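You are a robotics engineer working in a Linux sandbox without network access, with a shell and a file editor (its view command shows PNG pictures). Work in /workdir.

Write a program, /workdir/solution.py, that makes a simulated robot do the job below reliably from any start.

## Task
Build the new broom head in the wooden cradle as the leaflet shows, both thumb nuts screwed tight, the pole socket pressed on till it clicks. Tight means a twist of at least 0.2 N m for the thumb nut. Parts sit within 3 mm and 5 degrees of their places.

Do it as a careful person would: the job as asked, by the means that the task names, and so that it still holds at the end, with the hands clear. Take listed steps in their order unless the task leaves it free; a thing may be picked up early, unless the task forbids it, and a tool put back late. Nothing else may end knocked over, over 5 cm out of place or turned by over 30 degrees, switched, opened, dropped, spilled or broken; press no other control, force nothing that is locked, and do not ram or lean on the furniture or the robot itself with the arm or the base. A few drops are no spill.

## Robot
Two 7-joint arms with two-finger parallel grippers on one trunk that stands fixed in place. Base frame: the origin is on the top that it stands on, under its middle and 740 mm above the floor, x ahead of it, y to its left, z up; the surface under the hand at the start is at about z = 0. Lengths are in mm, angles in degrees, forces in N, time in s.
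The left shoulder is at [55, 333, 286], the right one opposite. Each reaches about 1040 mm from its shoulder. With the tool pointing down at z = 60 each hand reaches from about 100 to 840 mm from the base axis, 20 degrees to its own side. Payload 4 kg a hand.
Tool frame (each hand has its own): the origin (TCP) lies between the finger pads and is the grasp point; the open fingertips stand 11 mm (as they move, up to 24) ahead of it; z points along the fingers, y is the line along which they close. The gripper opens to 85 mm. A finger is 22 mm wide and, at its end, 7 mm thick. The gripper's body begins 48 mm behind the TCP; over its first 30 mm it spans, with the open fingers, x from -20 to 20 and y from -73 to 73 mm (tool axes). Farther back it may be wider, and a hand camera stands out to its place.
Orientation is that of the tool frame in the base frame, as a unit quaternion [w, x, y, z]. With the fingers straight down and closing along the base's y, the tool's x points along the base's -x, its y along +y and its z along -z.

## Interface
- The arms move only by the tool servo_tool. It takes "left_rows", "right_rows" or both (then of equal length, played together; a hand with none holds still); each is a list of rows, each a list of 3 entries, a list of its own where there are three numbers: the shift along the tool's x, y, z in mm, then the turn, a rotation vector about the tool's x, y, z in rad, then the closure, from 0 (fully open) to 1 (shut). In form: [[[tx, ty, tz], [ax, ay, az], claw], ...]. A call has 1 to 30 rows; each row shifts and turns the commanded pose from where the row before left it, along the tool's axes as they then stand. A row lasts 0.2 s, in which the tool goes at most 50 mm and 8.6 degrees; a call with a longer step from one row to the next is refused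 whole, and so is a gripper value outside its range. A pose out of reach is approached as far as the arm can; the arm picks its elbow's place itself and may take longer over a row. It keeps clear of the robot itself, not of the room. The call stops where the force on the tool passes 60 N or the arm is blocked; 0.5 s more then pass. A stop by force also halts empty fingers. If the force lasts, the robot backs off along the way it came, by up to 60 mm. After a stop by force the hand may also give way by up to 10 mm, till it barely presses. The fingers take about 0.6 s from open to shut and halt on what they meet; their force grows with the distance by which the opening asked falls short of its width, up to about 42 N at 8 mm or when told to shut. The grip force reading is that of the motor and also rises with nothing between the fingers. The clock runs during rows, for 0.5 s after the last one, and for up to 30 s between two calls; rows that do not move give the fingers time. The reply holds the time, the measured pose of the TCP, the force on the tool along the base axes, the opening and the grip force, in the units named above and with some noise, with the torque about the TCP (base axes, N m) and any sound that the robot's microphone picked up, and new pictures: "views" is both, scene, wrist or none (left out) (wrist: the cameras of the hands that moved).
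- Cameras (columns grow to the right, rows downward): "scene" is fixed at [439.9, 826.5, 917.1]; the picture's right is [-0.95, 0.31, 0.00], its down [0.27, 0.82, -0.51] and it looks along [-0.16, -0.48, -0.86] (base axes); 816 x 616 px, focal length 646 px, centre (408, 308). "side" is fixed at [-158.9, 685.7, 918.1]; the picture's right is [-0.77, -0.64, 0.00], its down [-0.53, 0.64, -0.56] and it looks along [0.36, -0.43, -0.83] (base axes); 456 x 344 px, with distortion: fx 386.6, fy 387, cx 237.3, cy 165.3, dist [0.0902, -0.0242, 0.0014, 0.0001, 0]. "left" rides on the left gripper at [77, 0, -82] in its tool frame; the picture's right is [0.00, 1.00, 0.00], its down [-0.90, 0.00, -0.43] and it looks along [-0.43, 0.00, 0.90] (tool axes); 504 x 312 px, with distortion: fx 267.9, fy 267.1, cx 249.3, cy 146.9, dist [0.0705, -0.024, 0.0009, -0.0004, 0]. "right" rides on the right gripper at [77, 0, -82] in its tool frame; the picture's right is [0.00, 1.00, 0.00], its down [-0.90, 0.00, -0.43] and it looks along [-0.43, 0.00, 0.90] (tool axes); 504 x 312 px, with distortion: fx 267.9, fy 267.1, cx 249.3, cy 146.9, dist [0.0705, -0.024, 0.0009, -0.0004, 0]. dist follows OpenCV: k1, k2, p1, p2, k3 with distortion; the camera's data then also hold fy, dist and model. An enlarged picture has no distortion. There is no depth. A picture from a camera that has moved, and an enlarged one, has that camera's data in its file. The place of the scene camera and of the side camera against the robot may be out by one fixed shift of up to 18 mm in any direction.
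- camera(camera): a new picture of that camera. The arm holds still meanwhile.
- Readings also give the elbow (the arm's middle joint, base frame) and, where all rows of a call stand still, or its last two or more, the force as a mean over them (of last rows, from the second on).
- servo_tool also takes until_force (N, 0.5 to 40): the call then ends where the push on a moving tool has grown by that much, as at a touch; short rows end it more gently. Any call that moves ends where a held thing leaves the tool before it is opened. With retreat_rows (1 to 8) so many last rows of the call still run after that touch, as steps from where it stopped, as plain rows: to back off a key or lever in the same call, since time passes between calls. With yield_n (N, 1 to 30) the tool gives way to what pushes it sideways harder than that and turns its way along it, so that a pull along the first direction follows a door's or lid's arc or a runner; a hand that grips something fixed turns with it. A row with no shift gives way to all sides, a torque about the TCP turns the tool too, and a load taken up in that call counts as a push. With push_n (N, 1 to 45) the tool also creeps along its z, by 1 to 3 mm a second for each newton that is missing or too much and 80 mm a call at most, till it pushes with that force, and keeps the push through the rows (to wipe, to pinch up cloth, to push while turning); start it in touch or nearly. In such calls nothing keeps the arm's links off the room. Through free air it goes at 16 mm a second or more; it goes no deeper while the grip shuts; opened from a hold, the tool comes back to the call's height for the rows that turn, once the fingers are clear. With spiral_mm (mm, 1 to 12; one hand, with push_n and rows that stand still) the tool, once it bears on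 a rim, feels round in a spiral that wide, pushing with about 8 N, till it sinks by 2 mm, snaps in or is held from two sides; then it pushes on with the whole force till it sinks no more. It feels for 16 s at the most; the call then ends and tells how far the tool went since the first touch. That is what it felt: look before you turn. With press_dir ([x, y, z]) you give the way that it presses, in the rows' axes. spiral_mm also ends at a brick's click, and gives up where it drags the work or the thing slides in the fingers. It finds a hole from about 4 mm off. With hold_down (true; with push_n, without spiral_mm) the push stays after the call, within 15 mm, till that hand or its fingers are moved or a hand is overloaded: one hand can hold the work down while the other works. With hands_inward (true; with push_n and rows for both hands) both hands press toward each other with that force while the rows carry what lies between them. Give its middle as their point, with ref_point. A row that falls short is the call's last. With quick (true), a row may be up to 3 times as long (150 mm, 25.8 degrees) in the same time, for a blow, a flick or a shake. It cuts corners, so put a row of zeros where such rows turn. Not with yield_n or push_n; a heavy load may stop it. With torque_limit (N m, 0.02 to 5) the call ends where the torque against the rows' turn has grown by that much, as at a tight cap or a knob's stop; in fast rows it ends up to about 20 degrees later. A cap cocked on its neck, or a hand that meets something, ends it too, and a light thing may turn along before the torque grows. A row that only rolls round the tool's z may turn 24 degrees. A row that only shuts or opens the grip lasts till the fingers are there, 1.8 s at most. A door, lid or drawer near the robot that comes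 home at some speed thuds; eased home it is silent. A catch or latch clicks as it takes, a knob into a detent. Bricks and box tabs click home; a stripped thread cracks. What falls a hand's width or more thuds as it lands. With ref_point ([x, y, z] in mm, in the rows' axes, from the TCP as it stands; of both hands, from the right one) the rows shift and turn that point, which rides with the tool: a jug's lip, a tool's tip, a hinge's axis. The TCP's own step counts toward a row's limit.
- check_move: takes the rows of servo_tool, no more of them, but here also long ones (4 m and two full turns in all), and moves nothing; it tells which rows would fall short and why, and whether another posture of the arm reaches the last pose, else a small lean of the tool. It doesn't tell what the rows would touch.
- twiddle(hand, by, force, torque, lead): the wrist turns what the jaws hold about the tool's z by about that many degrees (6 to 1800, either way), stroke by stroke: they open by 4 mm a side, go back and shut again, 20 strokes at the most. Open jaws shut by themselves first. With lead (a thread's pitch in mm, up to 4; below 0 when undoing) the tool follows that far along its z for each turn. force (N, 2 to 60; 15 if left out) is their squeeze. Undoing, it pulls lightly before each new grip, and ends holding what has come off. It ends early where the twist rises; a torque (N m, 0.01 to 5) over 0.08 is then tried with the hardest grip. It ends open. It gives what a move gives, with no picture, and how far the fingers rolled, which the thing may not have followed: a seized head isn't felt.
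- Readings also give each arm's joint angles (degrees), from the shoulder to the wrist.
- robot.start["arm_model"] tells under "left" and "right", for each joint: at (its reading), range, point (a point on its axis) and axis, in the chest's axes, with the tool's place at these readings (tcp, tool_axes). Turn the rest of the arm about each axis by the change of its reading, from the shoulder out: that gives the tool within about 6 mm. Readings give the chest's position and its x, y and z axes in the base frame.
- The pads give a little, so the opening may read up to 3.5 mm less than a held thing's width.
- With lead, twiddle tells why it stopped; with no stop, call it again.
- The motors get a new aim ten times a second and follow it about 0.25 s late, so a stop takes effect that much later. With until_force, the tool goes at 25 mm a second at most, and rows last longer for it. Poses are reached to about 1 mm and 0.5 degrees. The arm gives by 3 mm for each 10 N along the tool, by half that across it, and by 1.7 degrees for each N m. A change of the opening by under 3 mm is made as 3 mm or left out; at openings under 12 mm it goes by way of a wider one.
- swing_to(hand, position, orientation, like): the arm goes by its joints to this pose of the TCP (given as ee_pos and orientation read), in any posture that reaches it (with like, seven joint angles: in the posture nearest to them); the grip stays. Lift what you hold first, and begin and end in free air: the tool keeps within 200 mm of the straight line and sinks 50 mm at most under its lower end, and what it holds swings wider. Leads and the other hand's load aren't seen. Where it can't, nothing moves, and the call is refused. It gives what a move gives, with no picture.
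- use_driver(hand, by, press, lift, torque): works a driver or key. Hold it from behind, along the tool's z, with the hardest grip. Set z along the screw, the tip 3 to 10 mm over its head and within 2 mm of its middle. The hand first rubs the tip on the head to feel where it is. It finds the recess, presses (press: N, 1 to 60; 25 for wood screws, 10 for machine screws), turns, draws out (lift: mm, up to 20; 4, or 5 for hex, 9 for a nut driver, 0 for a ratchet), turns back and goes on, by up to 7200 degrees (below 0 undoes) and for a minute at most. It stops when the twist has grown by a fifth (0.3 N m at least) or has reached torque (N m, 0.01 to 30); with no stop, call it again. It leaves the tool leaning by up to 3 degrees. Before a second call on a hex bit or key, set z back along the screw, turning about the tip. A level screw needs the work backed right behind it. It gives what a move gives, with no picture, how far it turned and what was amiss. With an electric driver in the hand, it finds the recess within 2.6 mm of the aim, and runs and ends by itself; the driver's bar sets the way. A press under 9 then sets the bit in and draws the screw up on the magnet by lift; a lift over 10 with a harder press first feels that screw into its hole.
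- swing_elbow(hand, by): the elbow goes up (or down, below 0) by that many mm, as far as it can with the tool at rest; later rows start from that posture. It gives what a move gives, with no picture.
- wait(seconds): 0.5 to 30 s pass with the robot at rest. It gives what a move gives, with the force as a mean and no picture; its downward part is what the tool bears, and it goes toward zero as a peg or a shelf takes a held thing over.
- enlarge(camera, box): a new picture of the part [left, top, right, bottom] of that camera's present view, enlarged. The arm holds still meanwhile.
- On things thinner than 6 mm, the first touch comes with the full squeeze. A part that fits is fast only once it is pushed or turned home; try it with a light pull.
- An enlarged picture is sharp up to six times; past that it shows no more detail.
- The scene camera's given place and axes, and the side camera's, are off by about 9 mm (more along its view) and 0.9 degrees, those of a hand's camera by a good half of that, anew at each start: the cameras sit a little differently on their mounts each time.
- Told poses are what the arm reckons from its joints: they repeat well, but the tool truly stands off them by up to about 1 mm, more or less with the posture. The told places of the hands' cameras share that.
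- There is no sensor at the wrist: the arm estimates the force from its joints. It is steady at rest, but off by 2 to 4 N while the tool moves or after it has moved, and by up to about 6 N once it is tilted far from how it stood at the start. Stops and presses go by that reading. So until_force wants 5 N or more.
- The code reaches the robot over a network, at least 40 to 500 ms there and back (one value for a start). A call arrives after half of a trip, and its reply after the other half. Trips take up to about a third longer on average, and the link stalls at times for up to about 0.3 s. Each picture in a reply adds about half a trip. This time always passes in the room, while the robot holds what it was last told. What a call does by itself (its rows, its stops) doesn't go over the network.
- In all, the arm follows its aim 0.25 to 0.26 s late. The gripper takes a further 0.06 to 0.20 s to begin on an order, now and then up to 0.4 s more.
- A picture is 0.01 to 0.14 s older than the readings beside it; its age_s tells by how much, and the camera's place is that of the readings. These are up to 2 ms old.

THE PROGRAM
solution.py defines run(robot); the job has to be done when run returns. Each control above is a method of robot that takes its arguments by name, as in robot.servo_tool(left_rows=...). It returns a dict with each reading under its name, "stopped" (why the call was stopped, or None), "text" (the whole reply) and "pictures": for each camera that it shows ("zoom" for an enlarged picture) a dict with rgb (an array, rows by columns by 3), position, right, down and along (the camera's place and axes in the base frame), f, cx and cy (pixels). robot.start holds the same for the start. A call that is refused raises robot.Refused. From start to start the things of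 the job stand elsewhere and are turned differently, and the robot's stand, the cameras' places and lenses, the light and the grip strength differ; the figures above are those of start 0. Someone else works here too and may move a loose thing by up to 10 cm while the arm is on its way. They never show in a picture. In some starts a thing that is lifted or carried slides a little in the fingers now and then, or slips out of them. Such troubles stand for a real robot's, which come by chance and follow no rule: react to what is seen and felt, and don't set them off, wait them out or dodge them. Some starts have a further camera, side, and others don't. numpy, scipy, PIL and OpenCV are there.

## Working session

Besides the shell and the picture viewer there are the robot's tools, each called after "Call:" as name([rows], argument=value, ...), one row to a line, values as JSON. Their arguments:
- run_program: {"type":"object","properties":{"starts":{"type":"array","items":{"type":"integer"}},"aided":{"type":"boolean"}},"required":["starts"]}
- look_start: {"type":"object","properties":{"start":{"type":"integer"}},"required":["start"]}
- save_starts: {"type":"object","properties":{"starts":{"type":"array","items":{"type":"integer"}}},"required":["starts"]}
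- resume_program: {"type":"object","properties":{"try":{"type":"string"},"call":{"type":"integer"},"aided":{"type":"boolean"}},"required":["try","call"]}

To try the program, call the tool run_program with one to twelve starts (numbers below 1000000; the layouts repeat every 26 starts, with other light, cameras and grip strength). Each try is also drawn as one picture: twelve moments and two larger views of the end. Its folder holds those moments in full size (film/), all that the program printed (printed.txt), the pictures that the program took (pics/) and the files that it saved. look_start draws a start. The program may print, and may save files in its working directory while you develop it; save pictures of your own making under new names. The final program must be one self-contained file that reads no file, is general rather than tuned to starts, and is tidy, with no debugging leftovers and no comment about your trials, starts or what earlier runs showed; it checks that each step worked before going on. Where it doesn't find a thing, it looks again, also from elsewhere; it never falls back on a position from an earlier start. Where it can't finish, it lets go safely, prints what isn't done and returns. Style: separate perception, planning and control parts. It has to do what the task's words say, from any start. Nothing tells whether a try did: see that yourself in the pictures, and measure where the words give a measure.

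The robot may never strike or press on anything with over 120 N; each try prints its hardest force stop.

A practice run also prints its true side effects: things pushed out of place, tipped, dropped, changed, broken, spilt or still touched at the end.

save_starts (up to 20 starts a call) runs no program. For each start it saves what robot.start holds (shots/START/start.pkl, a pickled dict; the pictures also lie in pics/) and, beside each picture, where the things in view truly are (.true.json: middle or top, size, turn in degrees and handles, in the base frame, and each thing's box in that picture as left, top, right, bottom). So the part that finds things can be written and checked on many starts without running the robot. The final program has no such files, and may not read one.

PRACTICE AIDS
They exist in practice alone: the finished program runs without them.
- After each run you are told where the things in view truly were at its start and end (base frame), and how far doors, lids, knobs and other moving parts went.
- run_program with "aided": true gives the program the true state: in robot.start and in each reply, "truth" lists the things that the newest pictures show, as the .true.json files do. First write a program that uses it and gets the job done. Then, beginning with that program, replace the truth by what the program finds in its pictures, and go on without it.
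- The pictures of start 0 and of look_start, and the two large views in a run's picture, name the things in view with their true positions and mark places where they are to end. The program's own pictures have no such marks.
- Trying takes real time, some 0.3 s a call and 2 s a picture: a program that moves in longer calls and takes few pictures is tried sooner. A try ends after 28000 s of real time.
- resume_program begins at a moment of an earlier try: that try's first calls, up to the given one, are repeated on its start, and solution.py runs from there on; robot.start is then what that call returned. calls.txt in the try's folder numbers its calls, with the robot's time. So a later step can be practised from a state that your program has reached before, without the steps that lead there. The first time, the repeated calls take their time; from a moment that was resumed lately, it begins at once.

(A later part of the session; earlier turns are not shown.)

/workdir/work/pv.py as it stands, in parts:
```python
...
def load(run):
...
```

```bash
cd /workdir; python3 work/nn.py 018_start7 | cut -c1-1500 | head -40
```

```text
== 018_start7
 in.80e0.9 in.81e0.3 pick[321]r15 li.00e0.5 td0.2 ex.74e0.5 True h 0.0 r57
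 in.72e1.1 in.71e1.2 pick[349]r0 li.85e0.9 td0.1 ex.66e0.5 True h 0.3 r124
 {[365]    683s/127 swing r [299.1, -192.4, 270.3] w 85.1 j7 0.7 F[0.2, 0.1, 0.0] M[0.02, -0.02, 0.01]} in.71e0.5 {[368]    685s/130 servo r [299.3, -192.9, 180.0] w 41.6 j7 -0.9 F[0.1, 1.3, -1.1] M[-0.28, 0.05, 0.14]} {[369]    686s/131 servo r [299.4, -192.9, 167.1] w 41.6 j7 -1.2 F[1.1, 1.2, -1.1] M[-0.28, 0.12, 0.07]} {[370]    687s/133 servo r [299.7, -192.4, 144.3] w 41.6 j7 -2.1 F[0.5, 0.4, -1.1] M[-0.04, 0.0, 0.03] {'until_force': 10}} {[371]    755s/360 twidd r [299.2, -190.9, 140.9] w 40.5 j7 -175.1 F[1.4, 0.3, -0.9] M[-0.16, 0.28, -0.09]   fingers rolled: 970.0 strokes: 6} {[372]    827s/593 twidd r [298.3, -190.4, 138.4] w 39.2 j7 -175.4 F[1.4, 1.0, -0.6] M[-0.28, 0.22, 0.08]   fingers rolled: 900.0 strokes: 6} {[373]    866s/713 twidd r [298.6, -190.8, 137.0] w 39.2 j7 -101.0 F[1.4, 0.2, -1.5] M[-0.03, 0.33, -0.13]  the twist at the wrist rose to the torque asked for fingers rolled: 302.0 strokes: 4} ex.84e1.1 True h 1.1
 in.67e0.8 in.68e0.7 pick[395]r0 li.83E[0.1,-2.2,0.5] td5.3 ~ td-0.2 ex.71e0.7 True h 0.2 r869
 {[413]    934s/873 swing r [301.8, 13.4, 269.8] w 85.1 j7 5.8 F[0.4, -0.7, -1.2] M[-0.03, 0.12, 0.1]} in.68e0.7 {[416]    936s/876 servo r [301.8, 13.3, 179.6] w 41.6 j7 5.7 F[1.6, 0.3, -0.6] M[-0.19, 0.25, -0.04]} {[417]    937s/877 servo r [301.6, 13.3, 166.3] w 41.6 j7 5.7 F[0.2, 0.3, -0.9] M[-0.1, 0.1, 0.0]} {[418]    938s/879 servo r [301.9, 13.6, 144.2] w 41.6 j7 5.1 F[-0.5, 0.3, -0.6] M[-0.1, 0.02, -0.08] {'until_force': 10}} {[419]    1004s/1121 twidd r [299.8, 12.0, 142.5] w 40.5 j7 -174.9 F[0.9, 0.8, -1.3] M[-0.2, 0.19, 0.01]   fingers rolled: 940.0 strokes: 6} {[420]    1063s/1313 twidd r [300.0, 11.1, 141.5] w 39.2 j7 -175.2 F[0.4, 1.9, -1.2] M[-0.3, 0.06, 0.06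]   fingers rolled: 720.0 strokes: 5} {[421]    1115s/1476 twidd r [300.1, 11.0, 141.8] w 39.2 j7 -120.6 F[2.0, 1.9, 0.0] M[-0.43, 0.36, 0.02]  the twist at the wrist rose to the torque asked for fingers rolled: 502.0 strokes: 5} ex.83e0.7 True h 0.5
 te.85e0.6 in.68e0.3 in.80e0.5 pick[451]r45 li.67e0.3 td-4.8 wa.81e1.3 li.20E[0.3,-0.3,40.3] td0.6 ex.52E[2.4,3.0,1.5] False h 3.5 r1635
 in.43E[2.7,2.8,1.5] in.45E[1.6,2.7,1.5] pick[489]r1 li.24E[-2.7,-0.3,62.3] td1.9 ex.84e0.5 True h 2.5 r1700
 {[504]    1224s/1703 swing r [301.6, -89.2, 333.8] w 85.1 j7 -14.6 F[0.6, 0.3, -0.7] M[-0.03, 0.13, -0.02]} {[505]    1226s/1705 servo r [301.0, -89.1, 243.2] w 0.0 j7 -14.4 F[1.1, 1.3, -0.9] M[-0.22, 0.07, 0.02]} {[506]    1227s/1706 servo r [301.0, -89.7, 230.3] w 0.0 j7 -14.3 F[1.7, 0.6, -1.2] M[-0.2, 0.13, -0.03]} {[507]    1228s/1708 servo r [301.1, -88.7, 225.1] w 0.0 j7 -14.3 F[0.9, 0.7, -0.4] M[-0.24, 0.08, 0.02] {'until_force': 6}} {[508]    1231s/1713 servo r [302.8, -88.9, 209.4] w 0.0 j7 -14.1 F[1.4, 2.0, -0.5] M[-0.37, 0.11, 0.07] {'until_force': 6} stopped in row 11 (right hand): the force on the tool changed by as much as was asked; the commanded pose n} td0.8 {[509]    1234s/1726 servo r [304.8, -89.7, 204.9] w 0.0 j7 -13.4 F[2.5, -6.2, 26.4] M[-0.31, 0.34, 0.0] {'push_n': 25}  heard: snap} {[510]    1235s/1728 servo r [302.1, -89.4, 233.0] w 0.0 j7 -14.0 F[0.3, 1.1, 0.0] M[-0.2, 0.1, -0.01]} ex.80e0.2 False h 6.8
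 {[520]    1248s/1744 swing r [300.7, -88.6, 328.6] w 85.1 j7 -15.4 F[0.9, 0.7, -0.6] M[-0.17, 0.11, 0.07]} {[521]    1249s/1746 servo r [300.6, -88.5, 238.6] w 0.0 j7 -14.8 F[0.7, 1.4, -0.8] M[-0.38, -0.08, 0.04]} {[522]    1250s/1748 servo r [300.4, -88.6, 225.6] w 0.0 j7 -14.8 F[0.6, 1.3, -0.5] M[-0.33, 0.15, 0.05]} {[523]    1251s/1749 servo r [300.3, -88.5, 219.9] w 0.0 j7 -14.8 F[1.2, 0.4, -0.6] M[-0.17, 0.16, 0.02] {'until_force': 6}} {[524]    1254s/1754 servo r [300.9, -88.1, 205.2] w 0.0 j7 -14.6 F[0.6, 1.4, -0.5] M[-0.22, 0.2, 0.09] {'until_force': 6} stopped in row 11 (right hand): the force on the tool changed by as much as was asked; the commanded pose no} td1.2 {[525]    1257s/1768 servo r [302.5, -89.0, 204.0] w 0.0 j7 -14.7 F[0.4, -5.3, 24.2] M[-0.42, 0.52, -0.01] {'push_n': 25}} {[526]    1260s/1782 servo r [303.3, -89.7, 203.6] w 0.0 j7 -14.6 F[-2.2, -10.7, 43.8] M[-0.53, 0.69, -0.07] {'push_n': 45}} {[527]    1261s/1785 servo r [300.4, -88.7, 223.5] w 0.0 j7 -14.8 F[2.1, 0.7, -1.2] M[-0.22, 0.44, 0.0]} ex.82e0.6 False h 7.1
 {[537]    1273s/1800 swing r [300.1, -87.8, 327.7] w 85.1 j7 -14.9 F[1.3, 1.7, -1.5] M[-0.29, 0.25, -0.03]} {[538]    1275s/1802 servo r [300.3, -88.3, 238.0] w 0.0 j7 -15.6 F[1.0, 1.6, -1.6] M[-0.39, 0.07, -0.02]} {[539]    1276s/1803 servo r [300.3, -88.5, 225.0] w 0.0 j7 -14.7 F[0.4, 0.8, -1.4] M[-0.15, -0.03, 0.05]} {[540]    1277s/1805 servo r [301.0, -87.3, 219.1] w 0.0 j7 -14.7 F[0.1, -0.1, -0.9] M[-0.08, 0.01, 0.06] {'until_force': 6}} {[541]    1280s/1810 servo r [300.1, -87.5, 204.1] w 0.0 j7 -15.0 F[0.8, 0.2, -0.1] M[-0.17, 0.15, 0.02] {'until_force': 6} stopped in row 11 (right hand): the force on the tool changed by as much as was asked; the commanded pose n} td0.9 {[542]    1282s/1822 servo r [300.8, -87.7, 203.8] w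 0.0 j7 -15.1 F[-2.4, -6.6, 24.7] M[-0.24, 0.26, -0.08] {'push_n': 25}} {[543]    1285s/1835 servo r [300.9, -87.9, 203.5] w 0.0 j7 -15.1 F[-5.8, -9.2, 44.5] M[-0.56, 0.54, -0.14] {'push_n': 45}} {[544]    1286s/1838 servo r [299.7, -87.8, 223.0] w 0.0 j7 -15.3 F[0.8, 0.8, -0.8] M[-0.28, 0.2, -0.2]} ex.81e0.5 False h 6.8
 {[554]    1298s/1853 swing r [300.4, -88.7, 328.0] w 85.1 j7 -15.4 F[2.0, 0.8, -1.6] M[-0.26, 0.42, -0.08]} {[555]    1300s/1855 servo r [300.3, -88.1, 237.5] w 0.0 j7 -15.1 F[1.5, 0.7, -1.2] M[-0.34, 0.22, 0.1]} {[556]    1302s/1857 servo r [300.3, -87.9, 224.7] w 0.0 j7 -15.1 F[1.9, 1.1, -0.1] M[-0.24, 0.29, 0.15]} {[557]    1302s/1858 servo r [301.4, -88.8, 218.5] w 0.0 j7 -14.1 F[0.7, 1.1, -0.7] M[-0.38, 0.17, 0.07] {'until_force': 6}} {[558]    1305s/1864 servo r [300.8, -87.7, 204.0] w 0.0 j7 -14.3 F[0.3, 1.4, 0.0] M[-0.35, 0.14, 0.05] {'until_force': 6} stopped in row 10 (right hand): the force on the tool changed by as much as was asked; the commanded pose no} td1.2 {[559]    1308s/1877 servo r [301.0, -87.7, 203.7] w 0.0 j7 -14.4 F[-4.4, -3.5, 24.6] M[-0.49, 0.34, 0.02] {'push_n': 25}} {[560]    1311s/1891 servo r [301.0, -87.7, 203.5] w 0.0 j7 -14.7 F[-6.4, -9.3, 44.8] M[-0.45, 0.44, -0.03] {'push_n': 45}} {[561]    1312s/1894 servo r [300.5, -87.4, 224.1] w 0.0 j7 -14.8 F[1.1, 0.9, -2.2] M[-0.11, 0.09, -0.03]} ex.81e0.4 False h 6.7
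 {[571]    1324s/1909 swing r [300.6, -87.9, 327.2] w 85.1 j7 -15.5 F[0.7, 1.2, -0.7] M[-0.28, 0.21, 0.0]} {[572]    1326s/1911 servo r [300.3, -88.4, 237.1] w 0.0 j7 -14.9 F[1.2, 1.6, -0.2] M[-0.31, 0.09, 0.07]} {[573]    1327s/1913 servo r [300.8, -87.7, 224.6] w 0.0 j7 -14.9 F[1.5, 0.7, -0.9] M[-0.25, 0.31, 0.08]} {[574]    1328s/1914 servo r [300.4, -88.6, 218.2] w 0.0 j7 -14.9 F[0.7, 0.9, -0.6] M[-0.19, 0.17, 0.1] {'until_force': 6}} {[575]    1331s/1920 servo r [300.8, -88.0, 204.2] w 0.0 j7 -14.9 F[2.1, 0.0, -0.2] M[-0.04, 0.32, -0.05] {'until_force': 6} stopped in row 11 (right hand): the force on the tool changed by as much as was asked; the commanded pose } td1.5 {[576]    1334s/1932 servo r [300.9, -88.0, 203.9] w 0.0 j7 -14.8 F[-2.6, -4.8, 24.6] M[-0.18, 0.52, -0.1] {'push_n': 25}} {[577]    1336s/1946 servo r [301.0, -88.0, 203.7] w 0.0 j7 -14.8 F[-6.2, -8.3, 43.7] M[-0.34, 0.75, -0.08] {'push_n': 45}} {[578]    1338s/1950 servo r [301.0, -89.1, 223.4] w 0.0 j7 -14.9 F[0.7, 1.2, -2.1] M[-0.19, 0.16, -0.02]} ex.82e0.8 False h 6.7
 {[588]    1350s/1964 swing r [300.6, -88.2, 327.8] w 85.1 j7 -15.3 F[0.3, 1.1, -0.5] M[-0.22, 0.12, -0.07]} {[589]    1352s/1967 servo r [300.5, -88.1, 237.4] w 0.0 j7 -15.6 F[0.5, 0.8, -0.5] M[-0.23, 0.01, 0.05]} {[590]    1353s/1968 servo r [300.7, -88.1, 224.4] w 0.0 j7 -15.7 F[0.3, 1.7, -1.3] M[-0.38, -0.07, 0.11]} {[591]    1354s/1969 servo r [300.8, -88.0, 218.7] w 0.0 j7 -15.7 F[1.2, 0.9, -1.5] M[-0.15, 0.14, 0.08] {'until_force': 6}} {[592]    1357s/1975 servo r [300.6, -87.7, 204.0] w 0.0 j7 -15.1 F[0.9, 1.8, -1.1] M[-0.35, 0.2, 0.02] {'until_force': 6} stopped in row 11 (right hand): the force on the tool changed by as much as was asked; the commanded pose no} td1.3 {[593]    1360s/1987 servo r [300.8, -87.8, 203.7] w 0.0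 j7 -15.0 F[-3.2, -2.0, 24.2] M[-0.52, 0.46, -0.01] {'push_n': 25}} {[594]    1362s/2001 servo r [301.1, -87.7, 203.5] w 0.0 j7 -14.3 F[-7.1, -6.2, 43.8] M[-0.64, 0.55, -0.14] {'push_n': 45}} {[595]    1364s/2005 servo r [300.5, -87.9, 223.9] w 0.0 j7 -14.5 F[0.7, 0.7, -1.2] M[-0.17, 0.07, 0.0]} ex.81e0.8 False h 7.3
 {[605]    1376s/2019 swing r [300.9, -88.8, 328.5] w 84.7 j7 -15.3 F[1.8, 0.6, -1.4] M[-0.15, 0.39, -0.1]} {[606]    1378s/2021 servo r [300.6, -87.9, 238.0] w 0.0 j7 -15.9 F[0.1, 0.9, -0.9] M[-0.31, -0.1, 0.09]} {[607]    1379s/2023 servo r [300.9, -88.5, 225.2] w 0.0 j7 -15.0 F[1.8, 0.4, -0.8] M[-0.18, 0.21, 0.04]} {[608]    1380s/2024 servo r [300.1, -88.3, 218.8] w 0.0 j7 -14.2 F[1.3, 0.9, -1.2] M[-0.26, 0.18, 0.06] {'until_force': 6}} {[609]    1382s/2028 servo r [300.3, -87.7, 203.8] w 0.0 j7 -15.0 F[0.7, 0.3, 0.4] M[-0.22, 0.1, 0.09] {'until_force': 6} stopped in row 10 (right hand): the force on the tool changed by as much as was asked; the commanded pose now} td0.7 {[610]    1385s/2040 servo r [300.5, -87.7, 203.6] w 0.0 j7 -14.9 F[-3.8, -4.4, 24.8] M[-0.36, 0.28, 0.06] {'push_n': 25}} {[611]    1388s/2053 servo r [300.7, -87.7, 203.4] w 0.0 j7 -14.9 F[-7.3, -8.0, 43.2] M[-0.45, 0.42, -0.02] {'push_n': 45}} {[612]    1389s/2056 servo r [300.6, -88.1, 224.7] w 0.0 j7 -15.0 F[0.7, 2.0, -1.2] M[-0.36, 0.04, -0.05]} ex.81e0.8 False h 7.1
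 {[622]    1402s/2070 swing r [300.5, -88.0, 328.6] w 84.7 j7 -15.1 F[1.7, 1.8, -1.2] M[-0.35, 0.32, -0.04]} {[623]    1404s/2072 servo r [300.7, -87.8, 237.5] w 0.0 j7 -15.3 F[1.7, 0.8, -0.9] M[-0.13, 0.29, 0.08]} {[624]    1404s/2074 servo r [300.7, -88.1, 224.5] w 0.0 j7 -15.4 F[1.3, 1.3, -0.7] M[-0.23, 0.26, 0.1]} {[625]    1405s/2075 servo r [301.0, -87.7, 219.4] w 0.0 j7 -16.1 F[2.3, 1.4, 0.7] M[-0.3, 0.33, 0.03] {'until_force': 6}} {[626]    1408s/2081 servo r [301.0, -87.4, 203.8] w 0.0 j7 -15.3 F[0.4, 1.1, 0.3] M[-0.35, 0.17, 0.03] {'until_force': 6} stopped in row 10 (right hand): the force on the tool changed by as much as was asked; the commanded pose no} td0.8 {[627]    1411s/2093 servo r [301.2, -87.4, 203.6] w 0.0 j7 -14.7 F[-3.3, -1.5, 24.6] M[-0.59, 0.32, -0.05] {'push_n': 25}} {[628]    1414s/2107 servo r [301.4, -87.4, 203.4] w 0.0 j7 -14.6 F[-6.8, -5.4, 44.3] M[-0.78, 0.55, -0.02] {'push_n': 45}} {[629]    1415s/2110 servo r [300.9, -88.1, 223.5] w 0.0 j7 -14.8 F[0.8, 0.9, 0.9] M[-0.13, 0.08, -0.09]} ex.81e0.4 False h 6.7
 {[639]    1427s/2125 swing r [301.1, -88.0, 327.7] w 85.1 j7 -15.5 F[0.9, 0.9, -0.2] M[-0.14, 0.26, -0.02]} {[640]    1429s/2127 servo r [301.2, -88.3, 237.8] w 0.0 j7 -15.1 F[0.9, 1.2, 0.1] M[-0.32, 0.16, 0.02]} {[641]    1430s/2128 servo r [301.0, -88.8, 224.5] w 0.0 j7 -15.1 F[0.7, 1.5, -0.7] M[-0.38, 0.08, 0.01]} {[642]    1431s/2129 servo r [301.3, -88.5, 219.3] w 0.0 j7 -14.4 F[1.6, 0.6, -0.7] M[-0.23, 0.11, 0.0] {'until_force': 6}} {[643]    1434s/2135 servo r [301.3, -88.0, 203.9] w 0.0 j7 -14.5 F[0.4, 1.1, 0.2] M[-0.2, 0.06, -0.01] {'until_force': 6} stopped in row 10 (right hand): the force on the tool changed by as much as was asked; the commanded pose no} td1.2 {[644]    1436s/2150 servo r [301.5, -88.0, 203.6] w 0.0 j7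 -14.4 F[-4.2, -3.6, 24.8] M[-0.35, 0.26, -0.02] {'push_n': 25}} {[645]    1439s/2163 servo r [301.6, -88.1, 203.5] w 0.0 j7 -14.3 F[-7.1, -6.1, 46.9] M[-0.36, 0.2, -0.14] {'push_n': 45}} {[646]    1440s/2167 servo r [301.1, -87.8, 223.7] w 0.0 j7 -14.8 F[1.8, 1.0, -0.8] M[-0.21, 0.29, -0.12]} ex.81e0.6 False h 6.8
 {[656]    1453s/2182 swing r [300.5, -88.3, 327.5] w 85.1 j7 -15.0 F[1.2, 1.3, -0.4] M[-0.19, 0.22, -0.05]} {[657]    1455s/2185 servo r [300.9, -88.1, 237.5] w 0.0 j7 -15.2 F[1.0, 1.0, -0.8] M[-0.27, 0.29, 0.06]} {[658]    1456s/2186 servo r [300.9, -88.0, 224.8] w 0.0 j7 -15.3 F[0.9, 0.4, -0.1] M[-0.12, 0.24, 0.0]} {[659]    1457s/2187 servo r [301.7, -88.8, 218.5] w 0.0 j7 -15.0 F[0.6, 1.0, 0.7] M[-0.24, 0.2, 0.02] {'until_force': 6}} {[660]    1459s/2192 servo r [301.3, -88.1, 204.1] w 0.0 j7 -15.2 F[0.5, 0.7, 1.6] M[-0.24, 0.1, 0.09] {'until_force': 6} stopped in row 11 (right hand): the force on the tool changed by as much as was asked; the commanded pose now} td1.3 {[661]    1462s/2204 servo r [301.4, -88.1, 203.8] w 0.0 j7 -15.1 F[-3.8, -4.2, 26.2] M[-0.36, 0.29, 0.06] {'push_n': 25}} {[662]    1465s/2217 servo r [301.7, -87.6, 203.5] w 0.0 j7 -15.2 F[-6.0, -6.9, 45.1] M[-0.53, 0.55, 0.03] {'push_n': 45}} {[663]    1466s/2221 servo r [300.9, -88.0, 224.5] w 0.0 j7 -15.3 F[1.2, 1.9, -0.2] M[-0.33, 0.16, -0.1]} ex.81e0.6 False h 7.0
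```

View /workdir/runs/018_start7/film.png

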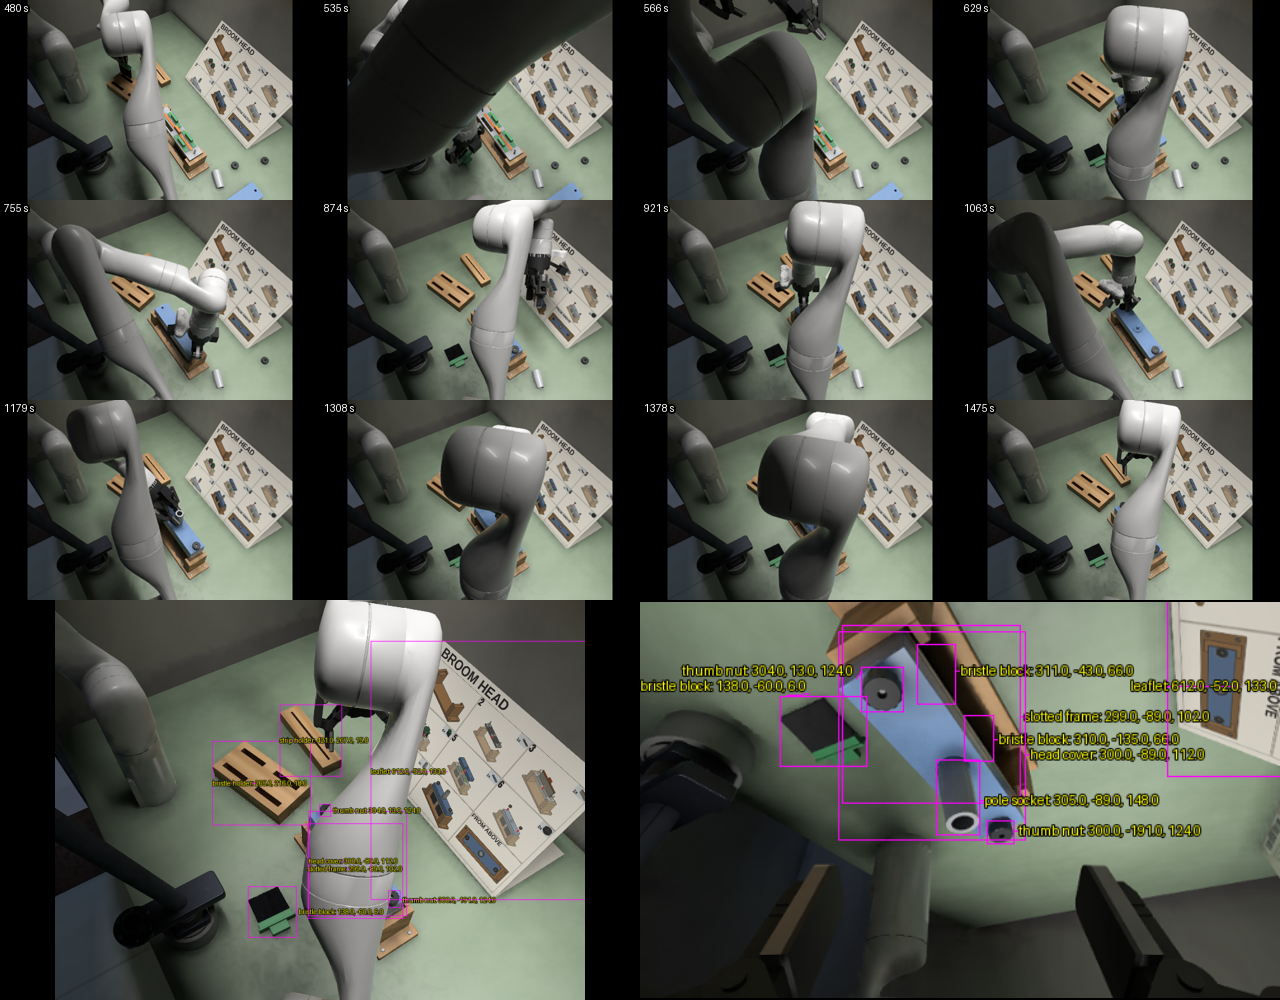

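```bash
cd /workdir; cat work/jumps.py; python3 - <<'E'
import pickle
L,S=pickle.load(open('/workdir/runs/018_start7/log.pkl','rb'))
last={}
for i,(n,k,o) in enumerate(L):
    if i<311 or i>515: continue
    r=''
    for t in o.get('truth',[]):
        if t['name'] in('slotted frame','pole socket','head cover'):
            v=(tuple(t['centre']),t['yaw'],t['tilt'])
            if last.get(t['name'])!=v and (i>440 or t['name']=='slotted frame'): r+=f" {t['name'][:4]} {v}"
            last[t['name']]=v
    if r or 451<i<478 and 'clock' in o: print(i,n,o.get('right_ee_pos',''),o.get('right_ft_force',''),o.get('right_gripper_width',''),{a:b for a,b in k.items() if a in('until_force','push_n')},r)
E
```

```text
"""jumps of things in the truth between calls, while not held"""
import sys,pickle,numpy as np
for run in sys.argv[1:]:
    L,S=pickle.load(open(f'/workdir/runs/{run}/log.pkl','rb')); last={}
    for i,(n,k,o) in enumerate(L):
        T=o.get('truth',[])
        for name in {t['name'] for t in T}:
            if name in('thumb nut','bristle block'): continue
            t=[t for t in T if t['name']==name][0]; c=np.array(t['centre'])
            if name in last and np.linalg.norm(c-last[name][1])>8 and abs(c[2]-last[name][1][2])<3 and c[2]<60:
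                print(run,name,last[name][0],'->',i,last[name][1],c,last[name][2],t['yaw'])
                for j in range(max(last[name][0]-2,i-6),i+3):
                    oo=L[j][2]
                    if 'clock' in oo:
                        h=L[j][1].get('hand','left' if 'left_rows' in L[j][1] else 'right');print('   ',j,L[j][0],oo['clock'],oo[h+'_ee_pos'],round(np.linalg.norm(np.array(oo[h+'_ee_pos'])-last[name][1])),oo[h+'_gripper_width'],(oo['stopped'] or '')[:50])
            last[name]=(i,c,t['yaw'])
311 swing_to [353.0, -391.7, 147.9] [-0.4, -0.2, -1.2] 85.1 {}  slot ((301.0, -89.0, 99.0), -90.0, 0)
356 servo_tool [302.6, -191.5, 145.1] [1.3, 1.2, -0.3] 42.5 {}  slot ((299.0, -91.0, 99.0), -90.0, 0)
371 twiddle [299.2, -190.9, 140.9] [1.4, 0.3, -0.9] 40.5 {}  slot ((300.0, -89.0, 99.0), -91.0, 0)
373 twiddle [298.6, -190.8, 137.0] [1.4, 0.2, -1.5] 39.2 {}  slot ((299.0, -89.0, 99.0), -90.0, 0)
402 servo_tool [302.2, 13.3, 143.8] [-1.0, -0.6, -1.3] 26.0 {'push_n': 10}  slot ((301.0, -89.0, 99.0), -90.0, 0)
419 twiddle [299.8, 12.0, 142.5] [0.9, 0.8, -1.3] 40.5 {}  slot ((300.0, -90.0, 99.0), -90.0, 0)
420 twiddle [300.0, 11.1, 141.5] [0.4, 1.9, -1.2] 39.2 {}  slot ((299.0, -91.0, 99.0), -90.0, 0)
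421 twiddle [300.1, 11.0, 141.8] [2.0, 1.9, 0.0] 39.2 {}  slot ((300.0, -90.0, 99.0), -89.0, 0)
449 servo_tool [338.9, -299.3, 27.1] [-0.8, 4.1, -4.4] 29.9 {}  pole ((341.0, -293.0, 15.0), -122.0, 93)
450 servo_tool [338.2, -298.6, 62.8] [-0.9, 2.3, -5.9] 29.9 {}  pole ((341.0, -292.0, 50.0), -122.0, 93)
451 servo_tool [338.1, -298.6, 134.4] [-1.3, 3.2, -4.7] 29.9 {}  pole ((341.0, -292.0, 122.0), -122.0, 93)
452 swing_to [476.3, -361.5, 71.6] [1.2, 1.0, -2.6] 29.9 {}  pole ((480.0, -364.0, 58.0), 103.0, 58)
453 swing_to [496.7, -326.8, 110.1] [2.1, 1.4, -0.8] 29.9 {}  pole ((501.0, -336.0, 100.0), 99.0, 30)
454 swing_to [294.0, -77.3, 218.4] [1.7, 0.6, -0.9] 29.9 {}  pole ((300.0, -88.0, 212.0), 121.0, 1)
455 camera    {}  pole ((301.0, -88.0, 212.0), 121.0, 1)
456 servo_tool [293.2, -77.4, 189.7] [3.5, -0.1, 0.3] 29.9 {}  pole ((299.0, -88.0, 183.0), 121.0, 1)
457 servo_tool [293.5, -77.4, 172.5] [3.3, 0.9, 0.4] 29.9 {'until_force': 8}  pole ((300.0, -88.0, 166.0), 121.0, 1)
458 servo_tool [292.7, -78.0, 156.7] [3.5, 1.2, -2.1] 29.9 {'until_force': 6}  head ((300.0, -89.0, 109.0), 91.0, 0) pole ((299.0, -89.0, 150.0), 122.0, 1)
459 swing_to [293.0, -78.1, 156.7] [3.7, 1.0, -3.0] 29.9 {}  head ((300.0, -89.0, 109.0), 90.0, 0) pole ((300.0, -89.0, 150.0), 122.0, 1)
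462 swing_to [293.6, -77.9, 156.9] [2.7, 1.1, -3.4] 29.9 {}  slot ((301.0, -89.0, 99.0), -90.0, 0) pole ((300.0, -88.0, 150.0), 122.0, 1)
463 servo_tool [293.5, -78.1, 192.7] [3.6, 1.5, -4.0] 29.9 {}  slot ((301.0, -90.0, 134.0), -90.0, 0) head ((300.0, -89.0, 144.0), 90.0, 0) pole ((300.0, -89.0, 186.0), 122.0, 1)
464 servo_tool [292.9, -77.5, 197.4] [2.6, 1.6, -3.3] 29.9 {}  slot ((300.0, -89.0, 139.0), -90.0, 0) head ((300.0, -88.0, 149.0), 90.0, 0) pole ((300.0, -88.0, 191.0), 122.0, 1)
465 camera    {}  head ((300.0, -89.0, 149.0), 90.0, 0)
466 servo_tool [292.9, -78.9, 189.5] [4.4, 0.5, -3.9] 29.9 {}  slot ((299.0, -90.0, 131.0), -90.0, 1) head ((299.0, -90.0, 141.0), 90.0, 1) pole ((299.0, -90.0, 183.0), 121.0, 0)
467 servo_tool [293.8, -79.6, 172.0] [2.4, 2.5, -3.8] 29.9 {'until_force': 8}  slot ((300.0, -91.0, 113.0), -90.0, 1) head ((299.0, -90.0, 123.0), 90.0, 1) pole ((300.0, -90.0, 165.0), 121.0, 0)
468 servo_tool [293.4, -78.9, 161.3] [3.0, 1.2, -2.9] 29.9 {'until_force': 6}  slot ((299.0, -90.0, 103.0), -90.0, 2) head ((299.0, -89.0, 113.0), 90.0, 2) pole ((300.0, -90.0, 154.0), 122.0, 0)
469 servo_tool [293.8, -78.4, 161.1] [3.3, 0.4, 0.7] 45.5 {}  slot ((302.0, -89.0, 102.0), -90.0, 8) head ((303.0, -88.0, 112.0), 90.0, 8) pole ((308.0, -87.0, 154.0), 122.0, 7)
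470 servo_tool [279.9, -56.5, 186.0] [2.8, 1.3, -0.6] 45.5 {} 
471 servo_tool [246.9, -1.5, 247.6] [3.3, 1.3, -0.7] 85.1 {} 
472 swing_to [244.8, 7.3, 292.6] [2.6, 1.5, -1.3] 85.1 {} 
475 swing_to [384.6, -17.5, 292.7] [0.5, -0.6, -0.3] 85.1 {} 
487 servo_tool [306.2, -89.1, 157.9] [1.5, 1.5, -0.6] 30.4 {}  pole ((307.0, -88.0, 154.0), 122.0, 4)
488 servo_tool [305.9, -88.9, 193.2] [0.5, 1.8, -3.7] 30.4 {}  slot ((302.0, -89.0, 138.0), -90.0, 7) head ((303.0, -88.0, 148.0), 90.0, 7) pole ((306.0, -88.0, 189.0), 122.0, 4)
489 servo_tool [306.2, -89.0, 197.3] [1.9, 0.5, -4.2] 30.4 {}  slot ((302.0, -89.0, 142.0), -90.0, 7) head ((303.0, -88.0, 152.0), 90.0, 7) pole ((307.0, -87.0, 193.0), 122.0, 4)
490 swing_to [299.6, -87.6, 216.0] [0.9, 0.3, -3.9] 30.4 {}  slot ((297.0, -91.0, 161.0), -90.0, 7) head ((297.0, -90.0, 171.0), 90.0, 7) pole ((300.0, -86.0, 212.0), 121.0, 6)
491 camera    {}  slot ((297.0, -90.0, 161.0), -90.0, 7) head ((297.0, -89.0, 171.0), 90.0, 7)
492 servo_tool [299.8, -87.8, 188.1] [1.5, 0.4, -3.5] 30.4 {}  slot ((297.0, -91.0, 133.0), -90.0, 7) head ((297.0, -90.0, 142.0), 90.0, 7) pole ((300.0, -86.0, 184.0), 121.0, 6)
493 servo_tool [299.8, -87.9, 170.7] [1.3, 0.1, -3.6] 30.4 {'until_force': 8}  slot ((297.0, -91.0, 115.0), -90.0, 7) head ((297.0, -90.0, 125.0), 90.0, 7) pole ((300.0, -87.0, 167.0), 121.0, 6)
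494 servo_tool [299.9, -87.9, 162.2] [1.2, 0.7, -4.2] 30.4 {'until_force': 6}  slot ((297.0, -90.0, 106.0), -90.0, 7) head ((298.0, -89.0, 116.0), 90.0, 7) pole ((301.0, -87.0, 158.0), 121.0, 6)
495 servo_tool [299.4, -87.3, 162.3] [1.3, -0.1, -0.6] 46.0 {}  slot ((298.0, -90.0, 103.0), -90.0, 9) head ((299.0, -89.0, 113.0), 90.0, 9) pole ((303.0, -87.0, 154.0), 121.0, 6)
509 servo_tool [304.8, -89.7, 204.9] [2.5, -6.2, 26.4] 0.0 {'push_n': 25}  slot ((298.0, -89.0, 102.0), -90.0, 9) head ((299.0, -88.0, 112.0), 90.0, 9) pole ((304.0, -87.0, 150.0), 121.0, 8)
510 servo_tool [302.1, -89.4, 233.0] [0.3, 1.1, 0.0] 0.0 {}  slot ((298.0, -89.0, 103.0), -90.0, 9) pole ((304.0, -87.0, 150.0), 121.0, 7)
```

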